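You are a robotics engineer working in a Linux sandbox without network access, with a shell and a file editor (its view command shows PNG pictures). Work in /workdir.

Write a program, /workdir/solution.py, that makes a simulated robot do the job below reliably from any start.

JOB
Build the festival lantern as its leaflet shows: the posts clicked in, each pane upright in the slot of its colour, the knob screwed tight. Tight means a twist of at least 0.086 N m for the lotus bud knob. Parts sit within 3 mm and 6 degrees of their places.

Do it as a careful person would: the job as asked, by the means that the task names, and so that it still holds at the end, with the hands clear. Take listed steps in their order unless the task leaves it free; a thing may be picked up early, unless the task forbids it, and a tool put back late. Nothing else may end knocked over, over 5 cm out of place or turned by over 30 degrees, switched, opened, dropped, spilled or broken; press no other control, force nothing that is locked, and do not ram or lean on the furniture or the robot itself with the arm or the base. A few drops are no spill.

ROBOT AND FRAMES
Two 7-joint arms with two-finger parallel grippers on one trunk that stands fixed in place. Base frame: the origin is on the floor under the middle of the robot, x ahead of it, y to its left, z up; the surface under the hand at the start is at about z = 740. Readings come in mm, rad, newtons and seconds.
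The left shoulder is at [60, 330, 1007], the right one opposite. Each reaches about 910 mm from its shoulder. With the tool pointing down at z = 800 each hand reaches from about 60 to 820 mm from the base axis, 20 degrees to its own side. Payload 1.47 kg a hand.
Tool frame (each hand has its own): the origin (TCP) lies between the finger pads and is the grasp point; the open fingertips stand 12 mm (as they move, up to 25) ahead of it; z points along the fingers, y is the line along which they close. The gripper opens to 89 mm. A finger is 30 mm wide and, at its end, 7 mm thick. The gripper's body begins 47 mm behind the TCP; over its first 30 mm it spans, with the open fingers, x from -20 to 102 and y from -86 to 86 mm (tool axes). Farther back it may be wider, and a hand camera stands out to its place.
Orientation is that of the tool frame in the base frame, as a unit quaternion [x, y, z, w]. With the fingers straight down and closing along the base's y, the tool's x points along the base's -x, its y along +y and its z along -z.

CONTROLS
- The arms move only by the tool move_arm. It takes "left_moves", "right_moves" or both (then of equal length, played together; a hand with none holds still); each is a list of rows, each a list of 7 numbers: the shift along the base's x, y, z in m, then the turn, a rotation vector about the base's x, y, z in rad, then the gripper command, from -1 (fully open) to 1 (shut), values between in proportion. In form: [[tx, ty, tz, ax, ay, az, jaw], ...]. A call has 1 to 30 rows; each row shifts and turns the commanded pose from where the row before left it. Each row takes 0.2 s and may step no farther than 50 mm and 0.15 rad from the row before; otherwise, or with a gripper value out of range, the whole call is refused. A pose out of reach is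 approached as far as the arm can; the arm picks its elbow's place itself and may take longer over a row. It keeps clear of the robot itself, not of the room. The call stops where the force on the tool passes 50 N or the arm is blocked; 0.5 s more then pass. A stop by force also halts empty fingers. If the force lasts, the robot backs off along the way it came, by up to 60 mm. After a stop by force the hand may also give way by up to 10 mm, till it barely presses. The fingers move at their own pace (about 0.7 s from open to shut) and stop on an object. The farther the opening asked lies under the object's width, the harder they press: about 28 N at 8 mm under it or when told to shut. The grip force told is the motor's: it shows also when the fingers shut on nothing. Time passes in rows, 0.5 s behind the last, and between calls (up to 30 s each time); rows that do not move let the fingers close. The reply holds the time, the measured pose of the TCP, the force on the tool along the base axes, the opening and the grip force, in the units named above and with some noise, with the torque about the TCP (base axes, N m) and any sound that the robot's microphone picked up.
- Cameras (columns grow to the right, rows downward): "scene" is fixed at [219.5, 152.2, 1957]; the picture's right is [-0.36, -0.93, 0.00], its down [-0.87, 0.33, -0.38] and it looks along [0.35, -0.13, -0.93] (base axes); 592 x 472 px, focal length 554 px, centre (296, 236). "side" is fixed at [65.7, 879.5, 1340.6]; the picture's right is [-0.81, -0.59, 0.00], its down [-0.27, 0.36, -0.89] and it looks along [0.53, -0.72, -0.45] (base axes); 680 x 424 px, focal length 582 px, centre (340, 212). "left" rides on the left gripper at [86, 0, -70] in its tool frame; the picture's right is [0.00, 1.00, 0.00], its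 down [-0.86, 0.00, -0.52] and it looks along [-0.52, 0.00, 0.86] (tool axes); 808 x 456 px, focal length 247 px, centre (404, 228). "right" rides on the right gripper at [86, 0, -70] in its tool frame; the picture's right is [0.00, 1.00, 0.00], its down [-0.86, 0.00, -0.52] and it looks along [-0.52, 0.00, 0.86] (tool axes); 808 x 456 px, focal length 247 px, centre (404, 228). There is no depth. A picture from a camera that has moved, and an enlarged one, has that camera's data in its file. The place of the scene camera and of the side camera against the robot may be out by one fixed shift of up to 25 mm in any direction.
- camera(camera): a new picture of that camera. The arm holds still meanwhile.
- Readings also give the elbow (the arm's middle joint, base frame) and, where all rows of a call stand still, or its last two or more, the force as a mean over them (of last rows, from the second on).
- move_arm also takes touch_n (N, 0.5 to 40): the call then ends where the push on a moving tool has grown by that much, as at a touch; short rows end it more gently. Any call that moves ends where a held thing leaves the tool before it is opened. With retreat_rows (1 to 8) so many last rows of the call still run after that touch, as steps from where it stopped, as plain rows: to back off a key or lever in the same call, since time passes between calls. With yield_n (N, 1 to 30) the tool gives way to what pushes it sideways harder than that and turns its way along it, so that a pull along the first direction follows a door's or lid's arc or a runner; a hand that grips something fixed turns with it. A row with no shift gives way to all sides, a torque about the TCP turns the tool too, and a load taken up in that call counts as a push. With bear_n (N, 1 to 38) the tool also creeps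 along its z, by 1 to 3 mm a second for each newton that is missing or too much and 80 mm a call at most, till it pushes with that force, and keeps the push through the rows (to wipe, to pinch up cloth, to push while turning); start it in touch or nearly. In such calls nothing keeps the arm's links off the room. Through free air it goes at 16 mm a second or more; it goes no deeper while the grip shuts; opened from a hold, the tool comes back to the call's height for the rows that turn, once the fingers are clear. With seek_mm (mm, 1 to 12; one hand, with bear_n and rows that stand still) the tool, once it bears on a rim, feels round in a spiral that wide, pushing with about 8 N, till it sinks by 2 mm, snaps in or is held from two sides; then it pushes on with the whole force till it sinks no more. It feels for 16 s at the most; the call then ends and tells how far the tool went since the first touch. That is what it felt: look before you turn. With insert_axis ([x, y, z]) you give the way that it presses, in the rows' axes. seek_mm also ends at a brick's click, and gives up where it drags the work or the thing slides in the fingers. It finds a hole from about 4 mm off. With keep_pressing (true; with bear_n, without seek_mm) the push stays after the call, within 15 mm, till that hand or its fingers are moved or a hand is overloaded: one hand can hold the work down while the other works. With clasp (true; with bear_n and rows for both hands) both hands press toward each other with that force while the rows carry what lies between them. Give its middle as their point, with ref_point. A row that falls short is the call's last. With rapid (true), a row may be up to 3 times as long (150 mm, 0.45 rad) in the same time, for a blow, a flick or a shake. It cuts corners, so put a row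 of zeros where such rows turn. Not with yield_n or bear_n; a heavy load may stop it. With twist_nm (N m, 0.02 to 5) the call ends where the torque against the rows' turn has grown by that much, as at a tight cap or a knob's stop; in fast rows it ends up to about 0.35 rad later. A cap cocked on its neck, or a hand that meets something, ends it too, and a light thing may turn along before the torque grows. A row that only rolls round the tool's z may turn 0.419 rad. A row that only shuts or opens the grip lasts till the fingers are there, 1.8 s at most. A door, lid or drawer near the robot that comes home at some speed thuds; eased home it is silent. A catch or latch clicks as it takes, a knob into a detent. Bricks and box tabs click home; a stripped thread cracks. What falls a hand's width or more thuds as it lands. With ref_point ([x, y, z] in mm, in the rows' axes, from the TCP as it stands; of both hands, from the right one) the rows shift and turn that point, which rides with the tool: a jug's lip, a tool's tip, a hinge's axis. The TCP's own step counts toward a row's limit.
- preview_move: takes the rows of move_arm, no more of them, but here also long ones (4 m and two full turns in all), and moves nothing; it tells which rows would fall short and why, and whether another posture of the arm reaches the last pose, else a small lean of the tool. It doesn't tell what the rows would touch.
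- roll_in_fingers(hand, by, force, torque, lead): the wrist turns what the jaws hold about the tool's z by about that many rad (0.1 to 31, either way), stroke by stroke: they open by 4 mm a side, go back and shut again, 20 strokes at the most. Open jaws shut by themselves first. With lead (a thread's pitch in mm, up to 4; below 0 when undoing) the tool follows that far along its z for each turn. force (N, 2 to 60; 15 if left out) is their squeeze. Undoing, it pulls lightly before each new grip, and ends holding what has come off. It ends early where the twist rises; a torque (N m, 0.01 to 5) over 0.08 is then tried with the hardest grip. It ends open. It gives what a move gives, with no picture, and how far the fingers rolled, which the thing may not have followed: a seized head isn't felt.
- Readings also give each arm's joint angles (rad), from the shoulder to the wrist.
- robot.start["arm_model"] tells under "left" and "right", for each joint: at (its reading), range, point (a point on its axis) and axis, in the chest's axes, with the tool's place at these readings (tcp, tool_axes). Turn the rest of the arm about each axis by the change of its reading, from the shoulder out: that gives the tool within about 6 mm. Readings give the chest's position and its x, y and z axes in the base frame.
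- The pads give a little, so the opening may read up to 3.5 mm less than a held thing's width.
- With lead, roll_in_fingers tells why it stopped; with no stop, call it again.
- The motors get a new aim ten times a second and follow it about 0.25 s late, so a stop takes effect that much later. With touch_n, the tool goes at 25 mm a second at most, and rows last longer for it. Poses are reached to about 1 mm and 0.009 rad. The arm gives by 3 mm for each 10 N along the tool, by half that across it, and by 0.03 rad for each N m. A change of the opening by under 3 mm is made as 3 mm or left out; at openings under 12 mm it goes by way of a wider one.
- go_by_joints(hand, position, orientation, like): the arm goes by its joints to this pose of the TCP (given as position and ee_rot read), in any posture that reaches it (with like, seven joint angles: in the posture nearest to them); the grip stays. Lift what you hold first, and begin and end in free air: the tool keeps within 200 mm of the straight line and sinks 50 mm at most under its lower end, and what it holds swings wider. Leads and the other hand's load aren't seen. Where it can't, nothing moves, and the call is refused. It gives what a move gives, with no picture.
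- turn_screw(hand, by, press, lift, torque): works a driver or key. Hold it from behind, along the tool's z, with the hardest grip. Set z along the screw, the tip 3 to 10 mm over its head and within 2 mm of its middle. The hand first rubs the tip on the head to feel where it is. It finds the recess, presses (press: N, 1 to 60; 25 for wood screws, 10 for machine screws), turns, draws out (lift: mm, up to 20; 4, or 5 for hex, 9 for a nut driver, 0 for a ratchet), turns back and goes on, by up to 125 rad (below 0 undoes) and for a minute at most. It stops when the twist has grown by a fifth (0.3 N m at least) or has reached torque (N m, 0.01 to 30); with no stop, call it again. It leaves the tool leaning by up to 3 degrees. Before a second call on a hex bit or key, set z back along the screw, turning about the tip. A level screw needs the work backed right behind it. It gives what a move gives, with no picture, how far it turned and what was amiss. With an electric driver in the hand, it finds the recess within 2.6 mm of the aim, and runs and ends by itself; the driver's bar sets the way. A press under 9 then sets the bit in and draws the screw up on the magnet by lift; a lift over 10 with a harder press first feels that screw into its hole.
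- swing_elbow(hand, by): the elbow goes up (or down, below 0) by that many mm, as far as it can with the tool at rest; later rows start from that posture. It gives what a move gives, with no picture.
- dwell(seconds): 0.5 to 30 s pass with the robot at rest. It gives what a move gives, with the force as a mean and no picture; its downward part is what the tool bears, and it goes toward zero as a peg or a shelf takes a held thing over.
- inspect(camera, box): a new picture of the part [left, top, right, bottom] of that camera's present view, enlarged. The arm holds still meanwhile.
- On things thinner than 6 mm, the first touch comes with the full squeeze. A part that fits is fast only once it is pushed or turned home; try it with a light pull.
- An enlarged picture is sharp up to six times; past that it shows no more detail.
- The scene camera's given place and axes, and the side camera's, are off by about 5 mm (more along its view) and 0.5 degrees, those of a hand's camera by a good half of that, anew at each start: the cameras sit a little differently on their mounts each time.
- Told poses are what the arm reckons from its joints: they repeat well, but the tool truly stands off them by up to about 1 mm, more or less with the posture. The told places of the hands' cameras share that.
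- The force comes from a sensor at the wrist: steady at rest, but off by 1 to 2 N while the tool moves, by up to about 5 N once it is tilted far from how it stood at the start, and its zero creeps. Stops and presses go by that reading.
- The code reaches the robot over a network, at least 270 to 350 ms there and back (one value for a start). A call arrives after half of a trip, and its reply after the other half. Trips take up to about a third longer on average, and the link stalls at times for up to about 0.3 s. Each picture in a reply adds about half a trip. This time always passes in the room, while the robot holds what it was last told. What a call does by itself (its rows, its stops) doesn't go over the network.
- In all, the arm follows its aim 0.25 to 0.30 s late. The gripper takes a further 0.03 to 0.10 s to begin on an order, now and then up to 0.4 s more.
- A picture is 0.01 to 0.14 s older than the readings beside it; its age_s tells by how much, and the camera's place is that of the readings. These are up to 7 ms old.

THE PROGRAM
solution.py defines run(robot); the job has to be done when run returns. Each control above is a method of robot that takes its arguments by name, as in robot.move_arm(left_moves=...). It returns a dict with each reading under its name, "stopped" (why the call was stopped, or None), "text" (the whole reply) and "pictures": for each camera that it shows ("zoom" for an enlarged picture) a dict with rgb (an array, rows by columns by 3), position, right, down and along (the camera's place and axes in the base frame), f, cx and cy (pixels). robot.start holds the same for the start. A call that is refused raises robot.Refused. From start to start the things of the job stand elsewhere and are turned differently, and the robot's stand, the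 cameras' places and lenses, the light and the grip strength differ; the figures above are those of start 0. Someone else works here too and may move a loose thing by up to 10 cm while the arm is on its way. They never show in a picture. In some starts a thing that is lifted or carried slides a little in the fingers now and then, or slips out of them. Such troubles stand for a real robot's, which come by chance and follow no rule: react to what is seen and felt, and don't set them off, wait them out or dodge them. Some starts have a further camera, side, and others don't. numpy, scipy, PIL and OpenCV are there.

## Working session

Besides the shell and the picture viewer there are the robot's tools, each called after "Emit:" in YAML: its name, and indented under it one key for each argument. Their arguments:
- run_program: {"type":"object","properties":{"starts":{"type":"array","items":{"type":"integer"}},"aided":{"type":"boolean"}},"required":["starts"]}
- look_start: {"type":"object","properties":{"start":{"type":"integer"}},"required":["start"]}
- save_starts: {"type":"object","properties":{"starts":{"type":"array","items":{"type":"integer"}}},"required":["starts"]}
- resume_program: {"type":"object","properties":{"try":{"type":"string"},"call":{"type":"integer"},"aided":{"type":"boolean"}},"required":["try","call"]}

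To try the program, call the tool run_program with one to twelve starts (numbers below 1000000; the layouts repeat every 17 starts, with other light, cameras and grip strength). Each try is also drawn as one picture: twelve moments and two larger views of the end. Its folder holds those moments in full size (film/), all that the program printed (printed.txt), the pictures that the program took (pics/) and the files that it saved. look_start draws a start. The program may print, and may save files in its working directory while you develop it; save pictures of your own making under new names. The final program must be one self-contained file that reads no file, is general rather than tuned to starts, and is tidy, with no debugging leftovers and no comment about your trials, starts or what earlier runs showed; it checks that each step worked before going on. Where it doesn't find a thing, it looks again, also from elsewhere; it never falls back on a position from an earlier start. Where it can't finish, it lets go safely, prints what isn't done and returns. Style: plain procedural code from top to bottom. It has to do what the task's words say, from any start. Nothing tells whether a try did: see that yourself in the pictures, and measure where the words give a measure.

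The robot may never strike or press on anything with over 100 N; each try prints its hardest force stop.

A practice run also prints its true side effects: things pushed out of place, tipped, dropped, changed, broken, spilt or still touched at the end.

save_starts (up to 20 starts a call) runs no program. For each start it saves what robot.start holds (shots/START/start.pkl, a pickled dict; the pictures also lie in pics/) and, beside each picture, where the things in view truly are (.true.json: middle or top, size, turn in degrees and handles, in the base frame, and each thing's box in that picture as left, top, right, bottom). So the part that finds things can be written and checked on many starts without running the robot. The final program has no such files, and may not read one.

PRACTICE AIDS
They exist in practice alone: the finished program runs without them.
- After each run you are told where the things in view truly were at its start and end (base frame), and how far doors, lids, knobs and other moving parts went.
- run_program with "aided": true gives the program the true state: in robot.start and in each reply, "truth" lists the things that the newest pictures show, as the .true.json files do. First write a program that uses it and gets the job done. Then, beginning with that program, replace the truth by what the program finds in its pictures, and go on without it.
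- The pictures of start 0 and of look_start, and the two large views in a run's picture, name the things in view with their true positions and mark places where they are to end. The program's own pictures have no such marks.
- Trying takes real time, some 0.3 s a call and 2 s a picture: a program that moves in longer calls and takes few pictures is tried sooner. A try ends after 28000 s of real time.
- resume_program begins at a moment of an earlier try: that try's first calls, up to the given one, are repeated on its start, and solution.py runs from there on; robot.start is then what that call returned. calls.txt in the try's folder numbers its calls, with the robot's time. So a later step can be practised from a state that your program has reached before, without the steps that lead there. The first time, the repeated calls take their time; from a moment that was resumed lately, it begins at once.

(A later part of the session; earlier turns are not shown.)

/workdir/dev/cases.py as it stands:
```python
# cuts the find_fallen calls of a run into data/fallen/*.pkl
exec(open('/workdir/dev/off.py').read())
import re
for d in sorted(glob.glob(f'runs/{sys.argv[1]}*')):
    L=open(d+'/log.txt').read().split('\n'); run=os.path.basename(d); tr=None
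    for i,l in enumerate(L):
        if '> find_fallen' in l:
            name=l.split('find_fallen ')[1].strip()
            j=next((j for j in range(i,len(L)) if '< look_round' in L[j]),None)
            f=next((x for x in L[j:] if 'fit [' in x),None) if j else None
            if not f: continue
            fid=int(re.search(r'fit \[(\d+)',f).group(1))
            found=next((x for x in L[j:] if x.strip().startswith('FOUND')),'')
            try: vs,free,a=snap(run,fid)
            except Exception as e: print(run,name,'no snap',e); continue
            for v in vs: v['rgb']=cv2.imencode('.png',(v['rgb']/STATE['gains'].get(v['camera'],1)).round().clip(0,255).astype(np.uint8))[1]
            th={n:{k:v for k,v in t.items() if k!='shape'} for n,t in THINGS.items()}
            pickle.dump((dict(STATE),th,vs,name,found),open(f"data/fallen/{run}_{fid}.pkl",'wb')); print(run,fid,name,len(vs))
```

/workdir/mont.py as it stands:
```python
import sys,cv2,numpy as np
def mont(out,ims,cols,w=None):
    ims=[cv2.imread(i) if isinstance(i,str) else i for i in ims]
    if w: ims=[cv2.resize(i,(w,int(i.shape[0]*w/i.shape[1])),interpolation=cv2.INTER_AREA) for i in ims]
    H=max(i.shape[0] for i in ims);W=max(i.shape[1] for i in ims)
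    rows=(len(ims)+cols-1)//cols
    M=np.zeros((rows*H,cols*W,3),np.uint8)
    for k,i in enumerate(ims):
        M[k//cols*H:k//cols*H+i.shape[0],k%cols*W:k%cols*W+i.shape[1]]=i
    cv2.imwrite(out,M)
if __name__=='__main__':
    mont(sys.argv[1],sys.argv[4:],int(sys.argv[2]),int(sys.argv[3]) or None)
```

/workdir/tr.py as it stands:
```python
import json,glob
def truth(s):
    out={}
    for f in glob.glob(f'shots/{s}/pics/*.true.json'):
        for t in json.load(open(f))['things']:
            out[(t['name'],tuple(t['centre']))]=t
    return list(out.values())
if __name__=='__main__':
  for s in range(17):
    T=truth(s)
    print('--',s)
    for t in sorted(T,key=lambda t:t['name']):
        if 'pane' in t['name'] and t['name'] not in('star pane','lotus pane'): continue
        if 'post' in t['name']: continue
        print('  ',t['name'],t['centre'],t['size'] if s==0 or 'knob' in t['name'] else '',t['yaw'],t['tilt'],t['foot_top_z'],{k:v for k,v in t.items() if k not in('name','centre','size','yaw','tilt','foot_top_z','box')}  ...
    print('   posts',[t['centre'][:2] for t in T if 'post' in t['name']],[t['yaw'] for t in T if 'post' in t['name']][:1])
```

```bash
cd /workdir && cat src/55_survey.py src/70_plan.py
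```

```text
# ---------------------------------------------------------------- the survey

BLOCK_HOLES = [(hole, LEVEL) for hole in grid((-40, 0, 40), (-20, 20), [5])]
RACK_SLOTS = [(vec(0, 35 * k - 87.5, 6), LEVEL) for k in range(6)]
SOCKETS = [(corner, LEVEL) for corner in ring_of(POST_RING, PLATE)]
SLOTS = [(spin((60 * k + 30) * DEG) @ vec(SLOT_RING, 0, PLATE), spin((60 * k + 120) * DEG))
         for k in range(6)]


def fixed_cameras():
    return [camera for camera in ("scene", "side") if camera in STATE["mounts"]]


def loose_things():
    return [thing for thing in THINGS.values() if thing["host"] is None]


def list_things():
    for kind in ("leaflet", "base", "roof", "frame", "rack", "block", "drum", "lamp", "knob"):
        add_thing(kind, kind)
    for k, (hole, slot) in enumerate(zip(BLOCK_HOLES, RACK_SLOTS)):
        for kind, holder, seat in (("post", "block", hole), ("pane", "rack", slot)):
            thing = add_thing(f"{kind} {k + 1}", kind, seat, holder)
            thing["station"] = holder_station(holder, seat)


def lookouts():
    """Views to search in, one after the other: the fixed cameras, then the hands from above."""
    for camera in fixed_cameras():
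        yield photo(camera)
    for hand in HANDS:
        park(hand)
    for camera in fixed_cameras():
        yield photo(camera)
    for hand in HANDS:
        for x, y in ((480, 120), (640, 120), (640, 400), (400, 400)):
            if travel(hand, (vec(x, SIDE[hand] * y, 1090), tool_axes(0, 0.5))):
                yield photo(hand)
        park(hand)


def find_lost():
    """Searches for all that is lost, from one place after another."""
    views = lookouts()
    while any(thing["lost"] for thing in loose_things()):
        view = next(views, None)
        if view is None:
            return False
        for thing in loose_things():
            if thing["lost"]:
                find(thing, view)
    return True


def fit_seated(thing, station, views):
    """Fits a thing that should be at a station, and what carries it. False if it is not there.
    The knob may be anywhere up its thread."""
    fold, fits = thing["shape"]["fold"], []
    turned = heading((seat_pose(station)[1].T @ thing["pose"][1])[:, 0])
    turned -= wrap(turned, 2 * math.pi / fold) if fold else 0
    for gap in (0, 2, 4, 6) if thing["kind"] == "knob" else (0,):
        set_pose(thing, compose(seat_pose(station), (gap * UP, spin(turned))))
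        thing.update(host=station["host"], station=station, lost=False)
        if thing["kind"] == "pane":
            find_lean(thing, views)
        thing["host"] = None
        fit(views, [resting(root_of(THINGS[station["host"]]), 2.0), in_holder(thing)])
        fits.append((evidence([thing], views)[0], thing["pose"]))
    set_pose(thing, max(fits, key=lambda pair: pair[0])[1])
    there = borne_out([thing], views)
    thing.update(host=station["host"] if there else None, lost=not there)
    if there:
        level_out(root_of(thing))
    return there


def level_out(thing):
    """Sets a thing and its riders to the heights at which they must rest, if they are near them.
    The arm knows heights better than pictures tell them."""
    rest = seat_pose(thing["station"]) if thing["host"] else at_rest(thing, thing["pose"])
    drop = thing["pose"][0][2] - rest[0][2]
    if abs(drop) < 1.5:
        set_pose(thing, shifted(thing["pose"], -drop * UP))
    for rider in riders(thing["name"]):
        level_out(rider)


def share_in_sight(view, things):
    """How much of what the view could show of the things is not hidden by anything else."""
    clear = dict(view, grippers={}, balls=np.zeros((0, 4)), alone=True)
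    return len(edges_in_sight(view, things, 9999)[0]) / max(
        len(edges_in_sight(clear, things, 9999)[0]), 1) * in_picture(view, skin_of(things)).mean()


def refresh(reach=5.0, least=5.0):
    """Checks in the scene camera that the loose things in sight still are where they were."""
    view = photo("scene")
    for thing in loose_things():
        if thing["lost"] or is_askew(thing) or share_in_sight(view, family(thing)) < 0.7:
            continue
        before = thing["pose"]
        if not settle_on(thing, view, [before], reach, 0.03):
            close = photo("scene", room_round(family(thing), 20))
            if not (close and settle_on(thing, close, [before], reach, 0.03)):
                find(thing, view, middle_of(thing), 140)
        if norm(thing["pose"][0] - before[0]) < least:
            set_pose(thing, before)


def sight_base(camera):
    """The base's pose as a camera shows it, free in every way, with the weights of that pose."""
    base = THINGS["base"]
    start, view = base["pose"], photo(camera, room_round([base], 30))
    if view is None or share_in_sight(view, [base]) < 0.4:
        return []
    search(base, [view], 35, 0.1)
    found, best, sighting = base["pose"], 0.0, []
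    for depth in span(8 if camera in HANDS else 24, 4 if camera in HANDS else 12):
        set_pose(base, shifted(found, depth * unit(found[0] - view["told"][0])))
        spread = fit([view], [(base, base["pose"][0], freedom([15] * 3, [1.0] * 3))],
                     (3, 2.5, 1.5, 1.0, 0.7, 0.7, 0.7))
        spread += np.linalg.inv(freedom([0.4] * 3, [0.1] * 3))
        share = evidence([base], [view])[0]
        if share > best and borne_out([base], [view]):
            best, sighting = share, [(view, compose(invert(eye_of(view)), base["pose"]),
                                      np.linalg.cholesky(np.linalg.inv(spread)).T)]
    set_pose(base, start)
    return sighting


def solve_mounts(sightings):
    """Sets how each camera really sits, so that all sightings agree on one base on the table."""
    cameras, base = list(STATE["mounts"]), THINGS["base"]
    slack = np.concatenate([[3 if camera in HANDS else 15] * 3 + [0.4 * DEG] * 3
                            for camera in cameras])

    def unpack(numbers):
        mounts = {camera: (six[:3], turn(six[3:]))
                  for camera, six in zip(cameras, (numbers[3:] * slack).reshape(-1, 6))}
        return (vec(*numbers[:2], TABLE), spin(numbers[2] * DEG)), mounts

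    def misfits(numbers):
        (position, axes), mounts = unpack(numbers)
        rows = [numbers[3:]]
        for view, seen, weights in sightings:
            pose = compose(compose(view["told"], mounts[view["camera"]]), seen)
            rows.append(weights @ np.r_[pose[0] - position, turn_of(pose[1] @ axes.T)])
        return np.concatenate(rows)

    first = np.r_[base["pose"][0][:2], heading(base["pose"][1][:, 0]) / DEG, 0 * slack]
    solution = least_squares(misfits, first, loss="soft_l1", f_scale=2)
    if (np.abs(solution.fun[len(slack):]).reshape(-1, 6).max(1) > 5).sum() > 2:
        return False
    pose, STATE["mounts"] = unpack(solution.x)
    shift = (pose[0] - base["pose"][0]) * (1, 1, 0)
    for thing in loose_things():
        set_pose(thing, shifted(thing["pose"], shift))
    set_pose(base, pose)
    return True


def calibrate():
    """Looks at the base with every camera, the hands' from several sides, to learn their mounts."""
    sightings = [sighting for camera in fixed_cameras() for sighting in sight_base(camera)]
    for hand in HANDS:
        toward = (THINGS["base"]["pose"][0] - shoulder(hand)) * (1, 1, 0)
        bearing, count = heading(toward), len(sightings)
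        for lean, roll, height in ((0.1, 1.3, 205), (0.7, 0, 190), (0.1, -1.3, 205), (0, 0, 190)):
            spot = shoulder(hand) + unit(toward) * min(norm(toward) - 15, 640 + 120 * lean)
            axes = tool_axes(bearing, lean) @ spin(roll)
            if travel(hand, (vec(*spot[:2], TABLE + height), axes)):
                sightings += sight_base(hand)
        park(hand)
        if len(sightings) < count + 3:
            return False
    return solve_mounts(sightings)


def read_colours():
    """Tells the panes' colours, and the colours of the base's slots."""
    panes, rack, base = of_kind("pane"), THINGS["rack"], THINGS["base"]
    views = [photo(camera, room_round(panes, 10)) for camera in fixed_cameras()]
    views = [view for view in views if view]
    settle_on(rack, views[0], [rack["pose"]], 8, 0.03)
    for pane in panes:
        find_lean(pane, views[:1])
    fit(views, [in_holder(pane) for pane in panes], (4, 2.5, 1.5, 1.0))
    bar = grid(range(-26, 27, 2), (-1, 0, 1), [118])
    for pane, colour in zip(panes, sort_colours([carry(p["pose"], bar) for p in panes], views)):
        pane["colour"] = colour
    view = photo("scene", room_round([base], 10))
    fit([view], [resting(base)])
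    rails = grid(range(-24, 25, 2), (-5.2, 5.2), [11.8])
    patches = [carry(compose(base["pose"], slot), rails) for slot in SLOTS]
    STATE["slots"] = dict(zip(sort_colours(patches, [view]), SLOTS))


def in_holder(thing):
    """A part that stands in a hole or slot with some play, as fit takes it."""
    shifts, turns = {"pane": ([2.5, 0.7, 0.3], [1.5, 0.3, 1.2]),
                     "knob": ([1.5, 1.5, 2.0], [1.0, 1.0, 0.01]),
                     }.get(thing["kind"], ([0.7, 0.7, 0.3], [2.0, 2.0, 0.01]))
    return thing, thing["pose"][0], freedom(shifts, turns, thing["pose"][1])


def find_lean(pane, views):
    """Sets a pane's foot on the middle line of its slot and leans it as the views show it best."""
    foot, axes = seat_pose(pane["station"])
    along = np.clip((pane["pose"][0] - foot) @ axes[:, 0], -9, 9)
    foot, axes = foot + along * axes[:, 0], axes @ spin(0 if axes[:, 0] @ pane["pose"][1][:, 0] > 0
                                                        else math.pi)
    set_pose(pane, (foot, axes))
    turns = np.outer(span(8 * DEG, 0.5 * DEG), axes[:, 0])
    scores = sum(sweep(pane, view, np.zeros((1, 3)), turns, 1.0, 200, 250) for view in views)
    set_pose(pane, (foot, turn(turns[scores.argmax()]) @ axes))


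def mean_leans(panes, take_views):
    """Leans the panes as three looks show them on average, for a free pane may be rocking."""
    ups = np.zeros((len(panes), 3))
    for _ in range(3):
        views = take_views()
        fit(views, [resting(THINGS["base"], 1.5)])
        for up, pane in zip(ups, panes):
            find_lean(pane, views)
        fit(views, [resting(THINGS["base"], 0.1)] + [in_holder(pane) for pane in panes])
        ups += [pane["pose"][1][:, 2] for pane in panes]
    for up, pane in zip(ups, panes):
        foot, axes = pane["pose"]
        set_pose(pane, (foot, align(axes[:, 2], unit(up)) @ axes))
    level_out(THINGS["base"])


def look_over_panes():
    """Measures from right above the open lantern how its panes lean. False if it can't."""
    base = THINGS["base"]
    hand = min(HANDS, key=lambda hand: norm(tool_pose(hand)[0] - base["pose"][0]))
    axes = tool_axes(heading(base["pose"][0] - shoulder(hand)), 0.54)
    STATE["opening"][hand] = OPEN
    if not (park(other_hand(hand))
            and travel(hand, (base["pose"][0] + 340 * UP - axes @ vec(86, 0, -70), axes))):
        return False
    mean_leans(of_kind("pane"), lambda: [photo(hand, room_round(family(base), 10))])
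    return True


def lean_of(thing):
    return math.acos(min(thing["pose"][1][2, 2], 1))


def survey():
    """Finds everything and learns how the cameras sit."""
    list_things()
    for _ in range(3):
        if not find_lost():
            return False
        if calibrate():
            refresh(12, 0)
            read_colours()
            return True
        for thing in THINGS.values():
            thing["lost"] = True
    return False


# ---------------------------------------------------------------- choosing grips

BACK = 65.0   # how far behind its grip the hand waits and looks

# Where round parts are held: the width there, the height, the lowest that the fingers may come,
# how deep and how far aside the part lies on the pads, a cost, and the tilts of the tool.
ROUND_GRIPS = {
    "lamp": [(30, 22, 10.5, (22, 13), 0, 0.0, (45, 35, 55, 65)),
             (12, 81, 59, (10,), 0, 3.5, (45, 55, 65))],
    "drum": [(54, 27, 4, (22, 13), 0, 0.0, (0, 20, 35, 50, 62, 72, 90)),
             (54, 46, 4, (7,), 0, 1.0, (30, 35, 40, 45, 50, 58, 65)),
             (14, 55, 51, (3,), -12, 3.0, (40, 45, 50, 58, 65))],
    "post": [(12, 115, 60, (22,), 0, 0.0, (0, 15, 30, 45))],
    "frame": [(32, 18, 9, (22, 13), 0, 0.0, (0, 15, 30, 45, 60))],
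    "roof": [(36, 36, 30.5, (22, 13), 0, 0.0, (0, 15, 30, 45, 60))],
}
# The tilts at which the knob is taken where it lies; the first and last can stand it up.
KNOB_TILTS = (-30, 90, -90, 75, -75, 105, -105, -60, 120, -120, -45, 135, 60)


def make_grip(point, yaw, tilt, deep, aside, width, cost):
    """A grip that has a point of the thing on the pads, so deep behind their ends and so aside."""
    axes = tool_axes(yaw * DEG, tilt * DEG)
    return {"pose": (point - axes @ vec(aside, 0, fingertip(width) - deep), axes), "tilt": tilt,
            "width": width, "opening": width + (12 if width < 10 else 15), "cost": cost,
            "places": True}


def grips_of(kind):
    """The ways to hold a kind of thing, in its own frame, the surest first."""
    grips = []
    if kind == "base":
        for tilt in (0, 30, -30, 45, -45):
            lowest = PLATE + 3 + 15 * math.sin(abs(tilt) * DEG)
            point = carry(SLOTS[0], vec(0, 0, lowest - PLATE))
            grips.append(make_grip(point, 120, tilt, 0, 0, 14.8, abs(tilt) / 100))
    elif kind == "pane":
        for tilt in (0, 15, -15, 30, -30):
            grips.append(make_grip(vec(0, 0, 106), 0, tilt, 17, 0, 5, abs(tilt) / 40))
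        grips.append(dict(make_grip(vec(0, 0, 109), 0, 0, 8, 0, 5, 0.9), opening=12.3))
        for tilt, deep in ((20, 15), (35, 15), (50, 15), (65, 12)):
            grips.append(make_grip(vec(0, 0, 98), 90, tilt, deep, 0, 59, 0.6 + tilt / 100))
    elif kind == "knob":
        grips.append(make_grip(20 * UP, 0, 0, 16, 0, 26.6, 0))
        for k, tilt in enumerate(KNOB_TILTS):
            lean = abs(90 - abs(tilt)) * DEG
            deep = 11.1 / (math.sin(lean) + math.cos(lean))
            aside = np.sign(tilt * (90 - abs(tilt))) * (15 - deep)
            grips.append(make_grip(18.4 * UP, 0, tilt, deep, aside, 26.6, 0.1 + 0.03 * k))
    else:
        yaws = (0, 20, 40) if SHAPES[kind]["fold"] else (0,)
        for width, height, lowest, depths, aside, cost, tilts in ROUND_GRIPS[kind]:
            for tilt, yaw, deep in itertools.product(tilts, yaws, depths):
                if tilt < 40 and deep < depths[0]:
                    continue
                deep = min(deep, width / 2 - 1.5) if tilt == 90 else deep
                floor = lowest + deep * math.cos(tilt * DEG) + (15 + aside) * math.sin(tilt * DEG)
                grips.append(make_grip(max(height, floor) * UP, yaw, tilt, deep, aside, width,
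                                       cost + 0.15 * tilts.index(tilt) + 5 / deep))
    return sorted(grips, key=lambda grip: grip["cost"])


def spare_grips(kind):
    """Further ways to hold a thing that has fallen, till the other hand takes it. Low ones are
    best, for they leave the top to that hand."""
    tilts, ways = (-120, -90, -60, 45, 60, 75, 90, 105, 120, 135, 150, 180), []
    width, heights = {"pane": (59, (18, 42, 59, 98)), "post": (12, (15, 40, 65, 90, 115)),
                      "lamp": (30, (16,)), "drum": (54, (16,))}.get(kind, (0, ()))
    for height, tilt in itertools.product(heights, tilts):
        ways.append((height * UP, 90, tilt, 13, width))
    for height, tilt in itertools.product(heights, (-90, 90) if kind == "pane" else tilts[:9]):
        ways.append((height * UP, 90, tilt, 0.5 if kind == "pane" else 4.0, width))
    for x, z, slant in grid((-17, 0, 17), (12, 59, 106), (-30, 0, 30)) if kind == "pane" else ():
        ways.append((vec(x, 0, z), 0, slant - heading((np.sign(z - 59), np.sign(x))) / DEG, 15, 5))
    skin, grips = cKDTree(SHAPES[kind]["skin"]), []
    for k, (point, yaw, tilt, deep, width) in enumerate(ways):
        cost = abs(point[2] - 45) / 60 + 2 * (point[2] > 75) + 0.5 / deep + k / 1e4
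        grip = dict(make_grip(point, yaw, tilt, deep, 0, width, cost), places=False)
        if hand_gap(skin, grip["pose"], grip["opening"]) > 3:
            grips += [grip, dict(grip, opening=width + 7, cost=cost + 0.8)]
    return sorted(grips, key=lambda grip: grip["cost"])


def backed(tool, distance=BACK):
    return shifted(tool, -distance * tool[1][:, 2])


def best_stance(hand, tree, thing, pose, rise, grip, angles=None):
    """The easiest way to have this grip on a thing at a pose, which may be any of those that look
    alike: its cost and that turn of the thing. There must be room to rise and to back off."""
    fold, near, tools = thing["shape"]["fold"] or 96, [], []
    for angle in angles or np.arange(fold) * 2 * math.pi / fold:
        tool = compose((pose[0], pose[1] @ spin(angle)), grip["pose"])
        if tool[1][2, 2] < 0.1 and norm(carry(tool, vec(0, 0, -247)) - shoulder(hand)) < 735:
            tips, body = np.minimum(table_gaps(tool, grip["width"]),
                                    table_gaps(tool, grip["opening"]))
            near += [(angle, tool)] * bool(tips > 1 and body > 8)
    for angle, tool in (near[k] for k in thinned(len(near), 30)):
        _, lean, roll = split_axes(hand, tool)
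        cost = 0.15 * abs(roll) + 0.8 * abs(lean[0]) + 1.5 * max(lean[1], 0)
        if lean[1] < 0.65 and abs(lean[0]) < 1.0:
            tools.append((cost, angle, [tool, shifted(tool, rise * UP), backed(tool)]))
    if not tools:
        return math.inf, 0.0
    joints, strain = postures(hand, [pose for _, _, poses in tools for pose in poses])
    strain, best = strain.reshape(-1, 3).max(1), (math.inf, 0.0)
    costs = np.array([cost for cost, _, _ in tools]) + 1.5 * strain ** 3
    for k in np.argsort(costs):
        if strain[k] > 1 or costs[k] >= best[0]:
            continue
        tool, risen, behind_it = tools[k][2]
        arm = arm_gaps(tree, hand, joints[3 * k:3 * k + 3]).min()
        gap = hand_gap(tree, tool, grip["opening"]) if arm > 4 else 0
        if gap > 1.5:
            gap = min(gap, hand_gap(tree, tool, grip["width"]), hand_gap(tree, risen, grip["width"]),
                      *(hand_gap(tree, backed(tool, back), grip["opening"]) for back in (30, BACK)))
        if gap > 1.5:
            cost = costs[k] + 0.12 * max(8 - gap, 0) + 0.05 * max(25 - arm, 0)
            best = min(best, (cost, tools[k][1]))
    return best


def best_hop(thing, start, end, known, grips):
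    """The cheapest hand and grip that serve at two stations: (cost, hand, grip, turn, turn)."""
    best = (math.inf,)
    for (g, grip), hand in itertools.product(enumerate(grips), HANDS):
        cost, turns = grip["cost"] + 0.8 * thing["failures"].count((hand, grip["cost"])), []
        for station in (start, end):
            key = id(station), hand, g
            if cost >= best[0] or abs(grip["tilt"]) > station["steepest"]:
                break
            if hand not in known:
                known[hand] = obstacles(hand, family(thing), parked=True)
            if key not in known:
                known[key] = best_stance(hand, known[hand], thing, seat_pose(station),
                                         station["rise"], grip)
            cost += known[key][0]
            turns.append(known[key][1])
        if len(turns) == 2 and cost < best[0]:
            best = cost, hand, grip, *turns
    return best


def free_spots(hand, thing):
    """Two clear spots of the table in easy reach of the hand, away from where the lantern grows."""
    skin = skin_of(known_things(family(thing)))
    spots = grid(range(300, 720, 15), range(-555, 556, 15))
    room = np.min([cKDTree(skin[:, :2]).query(spots)[0], norm(spots - SITE[:2]) - 150,
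                   680 - np.abs(spots[:, 1]), spots[:, 0] - 170], axis=0)
    merit = ((room - thing["shape"]["radius"]).clip(max=110)
             - 0.4 * np.abs(norm(spots - shoulder(hand)[:2]) - 480)
             - 0.1 * np.abs(spots[:, 1] - shoulder(hand)[1]))
    first = spots[merit.argmax()]
    second = spots[(merit - 1000 * (norm(spots - first) < 130)).argmax()]
    return [spot for spot in (first, second)
            if room[(spots == spot).all(1)] > thing["shape"]["radius"] + 15]


def make_station(host, seat, entry, rise, size, short=1.5, foot=0.0, steepest=180):
    """A seat on a host. A part meets it at the height entry and is clear of all at rise. Its own
    mouth is foot over its origin; size is half the joint's width. A touch that comes short of the
    seat by less than short counts as being in. steepest limits the tilt of the grip."""
    return {"host": host, "seat": seat, "entry": entry, "rise": rise, "size": size, "foot": foot,
            "mouth": entry + foot, "short": short, "steepest": steepest, "poor views": []}


def table_station(pose):
    """A place on the table; a thing is lowered there till it or a finger touches."""
    return make_station(None, pose, 0, 30, 0, 30.0)


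def holder_station(holder, seat):
    return make_station(holder, seat, 16.5, 28, 42 if holder == "rack" else 20, 2.0)


def seat_pose(station):
    if station["host"] is None:
        return station["seat"]
    return compose(THINGS[station["host"]]["pose"], station["seat"])


def way_stations(thing):
    """Places where a thing may be put down, to be taken again by another grip."""
    if thing["kind"] in ("pane", "post"):
        holder, seats = ("rack", RACK_SLOTS) if thing["kind"] == "pane" else ("block", BLOCK_HOLES)
        taken = [rider["pose"][0] for rider in riders(holder)]
        return [holder_station(holder, seat) for seat in seats
                if all(norm(carry(THINGS[holder]["pose"], seat[0]) - p) > 15 for p in taken)]
    stations = []
    for hand, (position, axes) in itertools.product(HANDS, resting_poses(thing["kind"])):
        for spot in free_spots(hand, thing):
            bearing = heading(spot - shoulder(hand)[:2])
            for yaw in (0,) if is_upright((position, axes)) else (1.8, -1.8):
                height = position[2] + 5 * is_upright((position, axes))
                stations.append(table_station((vec(*spot, height), spin(bearing + yaw) @ axes)))
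    return stations


def plan_move(thing, goals):
    """The first hop of the cheapest way to one of the goals: (station, hand, grip, turn, turn).
    The station is None where the thing is best passed to the other hand."""
    here, known = make_station(None, thing["pose"], 0, rise_of(thing), 0), {}
    grips = grips_of(thing["kind"])

    def onward(start, hops):
        """The cost of the best way on from a station in so many hops, with its first hop."""
        best = math.inf, None
        for station in goals if hops == 1 else stations:
            cost, *hop = best_hop(thing, start, station, known, grips)
            if hops > 1 and cost < best[0]:
                cost += 1.5 + onward(station, hops - 1)[0]
            if cost < best[0]:
                best = cost, (station, *hop)
        return best

    best = onward(here, 1)
    if best[0] > 4:
        stations = way_stations(thing)
        best = min(best, onward(here, 2), key=lambda way: way[0])
    if best[0] > 7:
        best = min(best, onward(here, 3), key=lambda way: way[0])
    if best[0] > 7:
        cost, *hop = best_hop(thing, here, here, {}, spare_grips(thing["kind"]))
        best = min(best, (7 + cost, (None, *hop)), key=lambda way: way[0])
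    return best[1]


def plan_meeting(thing, on_thing, tried):
    """How the hand that holds a thing best offers it to the other hand, which is to have this
    pose on the thing: the cost and the pose. Poses like those tried cost more."""
    giver, taker = thing["host"], other_hand(thing["host"])
    middle, poses = carry(thing["in hand"], thing["shape"]["middle"]), {giver: []}
    for x, z, yaw, lean, roll in grid((420, 520), (980, 1060), (0.5, 1.0, 1.5),
                                      (0.2, 0.6, 1.0, 1.4), span(2.5, 0.42)):
        axes = tool_axes(-SIDE[giver] * yaw, lean) @ spin(roll)
        poses[giver].append((vec(x, 0, z) - axes @ middle, axes))
    poses[taker] = [compose(pose, compose(thing["in hand"], on_thing)) for pose in poses[giver]]
    costs = np.array([sum(3.0 * (norm(turn_of(pose[1] @ old[1].T)) < 0.8) for old in tried)
                      for pose in poses[giver]], float)
    balls = []
    for hand in HANDS:
        joints, strain = postures(hand, poses[hand])
        wrists, pointing = arm_links(hand, joints)[0][:, 4], np.array([p[1] for p in poses[hand]])
        room = arm_gaps(obstacles(hand, [thing], parked=True), hand, joints)
        costs += (1.5 * strain ** 3 + 0.3 * joints[:, 4] ** 2 + 0.1 * np.abs(joints[:, 6])
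                  + 3 * (0.7 - joints[:, 5]).clip(0) + 2 * (0.15 - joints[:, 1]).clip(0)
                  + 100 * ((strain > 0.9) | (room < 40) | (pointing[:, 2, 2] > 0)
                           | (SIDE[hand] * wrists[:, 1] < 40) | (wrists[:, 0] < 200)))
        balls.append(arm_balls(hand, joints))
    apart = (norm(balls[0][0][:, :, None] - balls[1][0][:, None])
             - balls[0][1][:, None] - balls[1][1]).min((1, 2))
    costs += 100 * (apart < 40) + 0.01 * (150 - apart).clip(0)
    return costs.min(), poses[giver][costs.argmin()]


def plan_passing(thing, station, tried):
    """How the other hand best takes the held thing: (meeting pose, grip, turn), or None. A grip
    that serves at the station comes first."""
    taker, options = other_hand(thing["host"]), []
    tree, holder = obstacles(taker, [thing], parked=True), cKDTree(gripper_skin(thing["host"]))
    for grip in grips_of(thing["kind"]):
        cost = best_stance(taker, tree, thing, seat_pose(station), station["rise"], grip)[0]
        serves = cost < math.inf and abs(grip["tilt"]) <= station["steepest"]
        options.append((grip["cost"] + (cost if serves else 30), grip))
    options += [(20 + grip["cost"], grip) for grip in spare_grips(thing["kind"])]
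    fold = thing["shape"]["fold"] or 8
    for _, grip in sorted(options, key=lambda pair: pair[0]):
        best = 100, None
        for angle in np.arange(fold) * 2 * math.pi / fold:
            on_thing = compose((0 * UP, spin(angle)), grip["pose"])
            gap = min(hand_gap(holder, backed(compose(thing["pose"], on_thing), back),
                               grip["opening"]) for back in (0, 30, BACK))
            if gap > 8:
                cost, meeting = plan_meeting(thing, on_thing, tried)
                best = min(best, (cost + 10 / gap, (meeting, grip, angle)), key=lambda way: way[0])
        if best[1]:
            return best[1]
    return None


def plan_slide(thing, spot):
    """The hand, grip and turn with which a thing is best slid to a spot, unturned."""
    best, way = (math.inf, None, None, 0.0), straight(thing["pose"], (spot, thing["pose"][1]), 70)
    for hand in HANDS:
        tree = obstacles(hand, family(thing), parked=True)
        whole = obstacles(hand, parked=True)
        for grip, angle in itertools.product(grips_of(thing["kind"]), np.arange(6) * 60 * DEG):
            cost = grip["cost"] + best_stance(hand, whole, thing, thing["pose"], 0,
                                              dict(grip, width=grip["opening"]), [angle])[0]
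            if cost < best[0]:
                cost += max(best_stance(hand, tree, thing, pose, 0, grip, [angle])[0] for pose in way)
            if cost < best[0]:
                best = cost, hand, grip, angle
    return best[1:]


def rise_of(thing):
    """How far a thing must be drawn straight up to be free."""
    if thing["host"]:
        return thing["station"]["rise"]
    tree, skin = cKDTree(skin_of(known_things([thing]))), skin_of([thing])
    return next((rise for rise in range(12, 200, 10) if load_gap(tree, skin + rise * UP) > 8), 200)
```

```bash
cd /workdir && ls runs | tail -12; python3 dev/cases.py 027 | tail -5; cat lg.sh; cat dev/drop.py
```

```text
025_start30
026_start0
026_start12
026_start3
026_start7
027_start1
027_start2
027_start4
027_start5
027_start6
027_start8
027_start9
027_start9 1255 pane 2 7
027_start9 1411 pane 6 7
027_start9 1578 pane 3 7
027_start9 1838 frame 7
027_start9 1942 roof 7
#!/bin/bash
# lg.sh RUN FROM TO : compact log between call numbers
awk -v a=$2 -v b=$3 'match($0,/#[0-9]+ t/){n=substr($0,RSTART+1,RLENGTH-3)+0} n>b{exit} n>=a' /workdir/runs/$1*/log.txt | grep -v "travel\|fit \[[0-9]*\] scene\|^ *[<>] find_lost\|^ *> \(find_again\|let_go\|plan_move\|take\|look_at\)\|^ *< \(find_again\|let_go\) True" | sed 's/stopped in row \([0-9]*\)[^:]*: \(.\{30\}\).*/STOP\1 \2/; s/{.touch_n.: \([0-9]*\)}/T\1/; s/^ *//; s/  */ /g; s/\[ /[/g' | cut -c1-${W:-125}

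# ======== dev: drop things on purpose to practise the recovery (aided runs give the truth)
_D = {}
_KIND = {'lamp': 'lamp', 'drum': 'drum', 'post': 'post', 'pane': 'pane', 'knob': 'knob', 'frame': 'frame', 'roof': 'roof'}
def _truth(thing):
    seen = {}
    for c in fixed_cameras():
        for t in STATE['robot'].camera(camera=c).get('truth') or []: seen[(t['name'], tuple(np.round(t['centre'])))] = t
    key = thing['colour'] if thing['kind'] == 'pane' else thing['kind']
    return [f"{t['name']} {t['centre']} yaw {t['yaw']} tilt {t['tilt']}" for t in seen.values() if thing['kind'] in t['name'] and (thing['kind'] != 'post' or abs(t['centre'][2] - 813) > 2.5 and abs(t['centre'][2] - 826) > 1.5) and (thing['kind'] != 'pane' or t['tilt'] > 9 or t['centre'][2] < 802)]
_play = play
def play(hand, poses, **options):
    if not _D:
        g = _D['rng'] = np.random.default_rng(int(STATE['first views']['scene']['told'][0][0] * 100) % 9999 + globals().get('DROP_SEED', 0))
        _D['left'] = {k: g.random() < p for k, p in globals().get('DROP_P', {'lamp': .6, 'drum': .6, 'knob': .4, 'frame': .3, 'roof': .3}).items()}
        _D['left'].update({f'post {k}': True for k in g.permutation(6)[:globals().get('DROP_POSTS', 2)] + 1}); _D['left'].update({f'pane {k}': True for k in g.permutation(6)[:globals().get('DROP_PANES', 3)] + 1})
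    held = riders(hand)
    if not (held and len(poses) >= 7 and not options and _D['left'].get(held[0]['name'])): return _play(hand, poses, **options)
    thing = held[0]; _D['left'][thing['name']] = False; k = int(_D['rng'].integers(1, min(len(poses) - 4, 12)))
    jaw = lambda w: float(np.clip(1 - 2 * w / OPEN, -1, 1)); rows = []
    for i, (position, axes) in enumerate(poses[:k + 3]):
        aim = STATE['aim'][hand]
        rows.append([*((position - aim[0]) / 1000).tolist(), *turn_of(axes @ aim[1].T).round(6).tolist(), jaw(STATE['opening'][hand] if i < k else thing['grip']['width'] + 14)]); STATE['aim'][hand] = position, axes
    note(STATE['robot'].move_arm(**{hand + '_moves': rows})); STATE['robot'].dwell(seconds=1.5); _play(hand, [STATE['aim'][hand]])
    STATE['stopped'] = 'the held thing left the tool'; _D['last'] = thing['name']
    log('DROP', thing['name'], 'at', middle_of(thing), 'TRUTH', _truth(thing)); print(f"DROP {thing['name']}", end=' ')
    return False
_ff = find_fallen
def find_fallen(thing):
    r = _ff(thing); log('FOUND', r, thing['name'], middle_of(thing), 'z', thing['pose'][1][:, 2] * 100, thing['host'], 'askew', is_askew(thing), 'TRUTH', _truth(thing)); return r
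def _lenient(name):
    f = globals()[name]
    def g(thing, *a):
        top = not _L['d']; r = f(thing, *a)
        if top and not r and thing['kind'] in ('post', 'pane'):
            if thing['host'] in HANDS: lay_down(thing)
            set_pose(thing, (vec(2000, 0, 740), LEVEL)); thing.update(host='base' if thing['kind'] == 'post' else 'nowhere', lost=False, kind='gone'); return True
        return r
    globals()[name] = g
_lenient('bring'); _lenient('set_pane')
```

```bash
cd /workdir; cat dev/log.py | cut -c1-220; cat dev/off.py | cut -c1-200; grep -n "panes_stand" runs/027_*/log.txt | cut -c1-200
```

```text
# ======== dev tail: logging, overlays, checkpoints
import pickle, zlib, base64, time as _time, traceback, os
np.set_printoptions(suppress=True, precision=1, linewidth=200)
_L = {'f': None, 'd': 0, 'n': 0, 'pic': 0, 'truth': {}, 'brings': 0, 'skip': 0}
CHECKPOINT = globals().get('CHECKPOINT')
def log(*a):
    _L['f'].write(' ' * _L['d'] + ' '.join(str(x) for x in a) + '\n'); _L['f'].flush()
def _nm(x):
    if isinstance(x, dict):
        if 'name' in x: return x['name']
        if 'camera' in x: return 'view:' + x['camera']
        if 'tilt' in x: return f"grip{x['tilt']}/{x['width']}"
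        if 'host' in x: return f"@{x['host']}"
        return '{}'
    if isinstance(x, tuple) and len(x) == 2 and isinstance(x[1], np.ndarray) and x[1].shape == (3, 3): return str(x[0])
    if isinstance(x, (list, tuple)): return '[' + ' '.join(_nm(y) for y in x[:6]) + ']'
    if isinstance(x, float): return f'{x:.2f}'
    if callable(x): return x.__name__
    return str(x)[:40]
class Logged:
    def __init__(s, r): s.r = r; s.start = r.start; s.Refused = r.Refused
    def __getattr__(s, name):
        def call(**k):
            try: rep = getattr(s.r, name)(**k)
            except s.r.Refused as e:
                log('REFUSED', name, e); raise
            _L['n'] += 1
            for t in rep.get('truth') or []: _L['truth'][t['name'] + (str(np.round(np.array(t['centre'][:2]) / 25)) if 'post' in t['name'] else '')] = t
            if name in ('camera', 'inspect'):
                STATE['truth'] = rep.get('truth'); return rep
            h = k.get('hand') or ('left' if 'left_moves' in k else 'right')
            opt = {a: b for a, b in k.items() if not a.endswith('_moves') and a not in ('hand', 'like', 'position', 'orientation')}
            extra = [l for l in rep['text'].split('\n') if not l.startswith(('left_', 'right_', 'time', 'chest', 'truth', 'left joints', 'right joints'))]
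            log(f"#{_L['n']} t{rep['time']:.0f} {name if name != 'move_arm' else ''} {h[0]}{len(k.get(h + '_moves', []))}", opt or '', np.array(rep[h + '_position']), 'F', np.array(rep[h + '_contact_force']), 'T', (np.ar
            return rep
        return call
def _trace(name):
    f = globals()[name]
    def g(*a, **k):
        log('>', name, *[_nm(x) for x in a]); _L['d'] += 1; t0 = _time.process_time()
        try: r = f(*a, **k)
        finally: _L['d'] -= 1
        dt = _time.process_time() - t0
        log('<', name, _nm(r), f'({dt:.0f}s)' if dt > 2 else ''); return r
    g.__name__ = name; globals()[name] = g
def _overlay(view, things):
    im = np.clip(view['rgb'][:, :, ::-1], 0, 255).astype(np.uint8).copy()
    P, n = edges_in_sight(view, things, 500)
    for q in project(view, P): cv2.circle(im, tuple((q * 8).round().astype(int).tolist()), 6, (255, 255, 0), -1, cv2.LINE_AA, 3)
    return im
def _pose(t):
    p, a = t['pose']; return f"{t['name']} {p} yaw {heading(a[:, 0]) / DEG:.1f} z {a[:2, 2] / DEG}"
_fit = fit
_photo = photo
def photo(*a):
    v = _photo(*a)
    if v: v['call'] = _L['n']
    return v
def _snap(views, extra):
    st = {k: v for k, v in STATE.items() if k not in ('robot', 'first views', 'truth')}
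    th = {n: {k: v for k, v in t.items() if k != 'shape'} for n, t in THINGS.items()}
    vs = [{k: x for k, x in v.items() if k not in ('rgb', 'maps')} for v in views]
    with open('snaps.bin', 'ab') as f: pickle.dump((_L['pic'] + 1, zlib.compress(pickle.dumps((st, th, vs, extra)))), f)
def fit(views, free, *a, **k):
    if _L.get('mute'): return _fit(views, free, *a, **k)
    _snap(views, ([(t['name'], p, w) for t, p, w in free], a))
    before = [t['pose'] for t, _, _ in free]; r = _fit(views, free, *a, **k); ids = []
    for v in views:
        _L['pic'] += 1; ids.append(_L['pic'])
        if v['camera'] in HANDS or _L.get('all'):
            im = _overlay(v, [m for t, _, _ in free for m in family(t)]); cv2.putText(im, f"{_L['pic']} {v['camera']} #{_L['n']}", (5, 20), 0, .7, (0, 255, 255), 2)
            cv2.imwrite(f"f{_L['pic']:04d}.jpg", im, [1, 88])
    for (t, _, _), b in list(zip(free, before))[:2]:
        e = evidence([t], views)
        log('fit', ids, views[0]['camera'], _pose(t), 'moved', t['pose'][0] - b[0], f'{norm(turn_of(t["pose"][1] @ b[1].T)) / DEG:.1f}deg ev {e[0]:.2f} {e[1]:.2f} {e[2]}')
    return r
_sight = sight_base
def sight_base(c):
    _L['mute'] = 1; r = _sight(c); _L['mute'] = 0
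    for v, seen, w in r: log('sight', c, _pose({'name': 'base', 'pose': compose(v['told'], seen)}))
    return r
_solve = solve_mounts
def solve_mounts(s):
    r = _solve(s); log('solved', _pose(THINGS['base']))
    for v, seen, w in s: log('  resid', v['camera'], _pose({'name': '', 'pose': compose(compose(v['told'], STATE['mounts'][v['camera']]), seen)}))
    return r
def _save(tag):
    st = {k: v for k, v in STATE.items() if k not in ('robot', 'first views', 'truth')}
    st['first views'] = {c: dict(v, rgb=np.zeros(v['rgb'].shape, np.uint8), maps={}) for c, v in STATE['first views'].items()}
    th = {n: {k: v for k, v in t.items() if k != 'shape'} for n, t in THINGS.items()}
    open(f"ck{_L['n']}.bin", 'wb').write(zlib.compress(pickle.dumps((st, th, _L['n'], _L['brings'])), 9)); log('CHECKPOINT', _L['n'], tag)
def _step(name):
    f = globals()[name]
    def g(*a, **k):
        if _L['d']: return f(*a, **k)
        if _L['brings'] < _L['skip']:
            _L['brings'] += 1; return True
        _save(name + ' ' + ' '.join(_nm(x) for x in a[:1])); _L['brings'] += 1
        if _L['brings'] > globals().get('STOP_AFTER', 99): raise SystemExit
        t0 = STATE['time']; n0 = _L['n']; r = f(*a, **k)
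        print(name if name != 'bring' else '', *[_nm(x) for x in a[:1]], 'ok' if r else 'FAILED', f"#{n0}-{_L['n']} {STATE['time'] - t0:.0f}s", end='; '); return r
    globals()[name] = g
for _n in 'survey find_lost calibrate read_colours bring slide_base stand_knob plan_move plan_slide take grasp look_at find_again find travel put look_at_joint watch insert enter straighten put_back lower press screw rel
    if _n in globals(): _trace(_n)
for _n in ('survey', 'set_panes_upright', 'bring', 'slide_base', 'stand_knob', 'set_pane', 'panes_stand', 'open_lantern'): _step(_n)
_run = run; _stock = take_stock; _build = build
def build():
    try: return _build()
    except Exception: print(traceback.format_exc()[-700:]); log(traceback.format_exc()); raise
_ps = panes_stand
def panes_stand():
    r = _ps(); print('leans', [round(lean_of(p) / DEG, 1) for p in of_kind('pane')]); return r
def take_stock(robot):
    if not CHECKPOINT: return _stock(robot)
    st, th, n, b = pickle.loads(zlib.decompress(base64.b64decode(CHECKPOINT)))
    draw_shapes(); STATE.update(st); STATE['robot'] = robot; _L['n'] = n; _L['skip'] = b
    for name, t in th.items(): THINGS[name] = dict({'stations': []}, **t, shape=SHAPES[t['kind']])
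    globals()['go_by_joints'] = lambda *a, _g=go_by_joints: _L['brings'] < b or _g(*a)
def run(robot):
    _L['f'] = open('log.txt', 'w'); t0 = _time.process_time()
    try: _run(Logged(robot))
    except SystemExit: pass
    except Exception: print(traceback.format_exc()[-900:]); log(traceback.format_exc())
    for t in THINGS.values(): log('END', _pose(t), t['host'], t['lost'], t['colour'])
    for c, m in STATE['mounts'].items(): log('mount', c, m[0], turn_of(m[1]) / DEG)
    print(f"cpu {_time.process_time() - t0:.0f}s calls {_L['n']} time {STATE['time']:.0f}")
# offline helpers
import glob,pickle,sys,time,json,os
sys.path.insert(0,'/workdir'); os.chdir('/workdir')
exec(''.join(open(f).read() for f in sorted(glob.glob('/workdir/src/*.py'))))
from mont import mont
from tr import truth
np.set_printoptions(suppress=True,precision=2,linewidth=170)
draw_shapes()
def init(d):
    STATE.clear(); THINGS.clear(); STATE.update({k:v for k,v in d.items() if k!='pictures'})
    read_arm_model(d)
    STATE['gains']={}; STATE['mounts']={c:ORIGIN for c in d['pictures']}
    STATE['first views']={c:make_view(c,p) for c,p in d['pictures'].items()}
def overlay(view,things,k=1):
    im=np.clip(view['rgb'][:,:,::-1],0,255).astype(np.uint8).copy()
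    if k!=1: im=cv2.resize(im,None,fx=k,fy=k,interpolation=cv2.INTER_CUBIC)
    if not things: return im
    P,n=edges_in_sight(view,things,3000)
    for q in (project(view,P)+.5)*k-.5: cv2.circle(im,tuple((q*8).round().astype(int).tolist()),5,(255,255,0),-1,cv2.LINE_AA,3)
    return im
class Still:
    """a robot that stands parked; zooms are cut from saved tiles"""
    def __init__(s,d):
        s.start=d; s.d=d
        for t in d['tiles']: t['rgb']=cv2.imdecode(t['rgb'],1)
    def camera(s,camera): return {'pictures':{camera:s.d['pictures'][camera]}}
    def inspect(s,camera,box):
        p=dict(s.d['pictures'][camera]); H,W=p['rgb'].shape[:2]; k=min(W/(box[2]-box[0]),H/(box[3]-box[1]))
        z=dict(p,f=p['f']*k,cx=(p['cx']-box[0])*k,cy=(p['cy']-box[1])*k); size=(round((box[2]-box[0])*k),round((box[3]-box[1])*k)); out=np.zeros((size[1],size[0],3),np.uint8)
        for t in [p]+(s.d['tiles'] if camera=='scene' else []):
            a=z['f']/t['f']; M=np.array([[a,0,z['cx']-.5-a*(t['cx']-.5)],[0,a,z['cy']-.5-a*(t['cy']-.5)]])
            cv2.warpAffine(t['rgb'],M,size,out,cv2.INTER_LINEAR,cv2.BORDER_TRANSPARENT)
        z['rgb']=out; return {'pictures':{'zoom':z}}
import zlib
def snap(run,fid):
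    """state just before fit number fid of a run -> views, free, args"""
    d=glob.glob(f'/workdir/runs/{run}*')[0]; f=open(d+'/snaps.bin','rb')
    while True:
        k,b=pickle.load(f)
        if k>fid: break
        last=b
        if k==fid: break
    st,th,vs,(free,a)=pickle.loads(zlib.decompress(last)); STATE.clear(); STATE.update(st); THINGS.clear()
    for n,t in th.items(): THINGS[n]=dict(t,shape=SHAPES[t['name'].split()[0]])
    for v in vs:
        js=[(abs(int(os.path.basename(j).split('_')[0])-v['call']*1.03),j) for j in glob.glob(d+'/pics/*.json') if (lambda c:abs(c['f']-v['f'])<.06 and norm(vec(*c['position'])-v['told'][0])<.11 and a
        p=min(js)[1][:-4]+'png'; v['rgb']=cv2.imread(p)[:,:,::-1].astype(np.float32)*STATE['gains'].get(v['camera'],1); v['maps']={}
    return vs,[(THINGS[n],p,w) for n,p,w in free],a
def case(f):
    st,th,vs,name,found=pickle.load(open(f,'rb')); STATE.clear(); STATE.update(st); THINGS.clear()
    for n,t in th.items(): THINGS[n]=dict(t,shape=SHAPES[t['kind'] if t['kind']!='gone' else t['name'].split()[0]])
    for v in vs: v['rgb']=cv2.imdecode(v['rgb'],1).astype(np.float32)*STATE['gains'].get(v['camera'],1); v['maps']={}
    return THINGS[name],vs,found
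runs/027_start1/log.txt:4522:CHECKPOINT 1708 panes_stand 
runs/027_start1/log.txt:4523:> panes_stand
runs/027_start1/log.txt:4556:< panes_stand False (5s)
runs/027_start2/log.txt:2984:CHECKPOINT 1129 panes_stand 
runs/027_start2/log.txt:2985:> panes_stand
runs/027_start2/log.txt:3013:< panes_stand False (7s)
runs/027_start4/log.txt:3700:CHECKPOINT 1410 panes_stand 
runs/027_start4/log.txt:3701:> panes_stand
runs/027_start4/log.txt:3729:< panes_stand False (6s)
runs/027_start5/log.txt:3339:CHECKPOINT 1231 panes_stand 
runs/027_start5/log.txt:3340:> panes_stand
runs/027_start5/log.txt:3367:< panes_stand True (5s)
runs/027_start6/log.txt:5762:CHECKPOINT 2351 panes_stand 
runs/027_start6/log.txt:5763:> panes_stand
runs/027_start6/log.txt:5790:< panes_stand True (5s)
runs/027_start9/log.txt:3591:CHECKPOINT 1353 panes_stand 
runs/027_start9/log.txt:3592:> panes_stand
runs/027_start9/log.txt:3622:< panes_stand False (7s)
```

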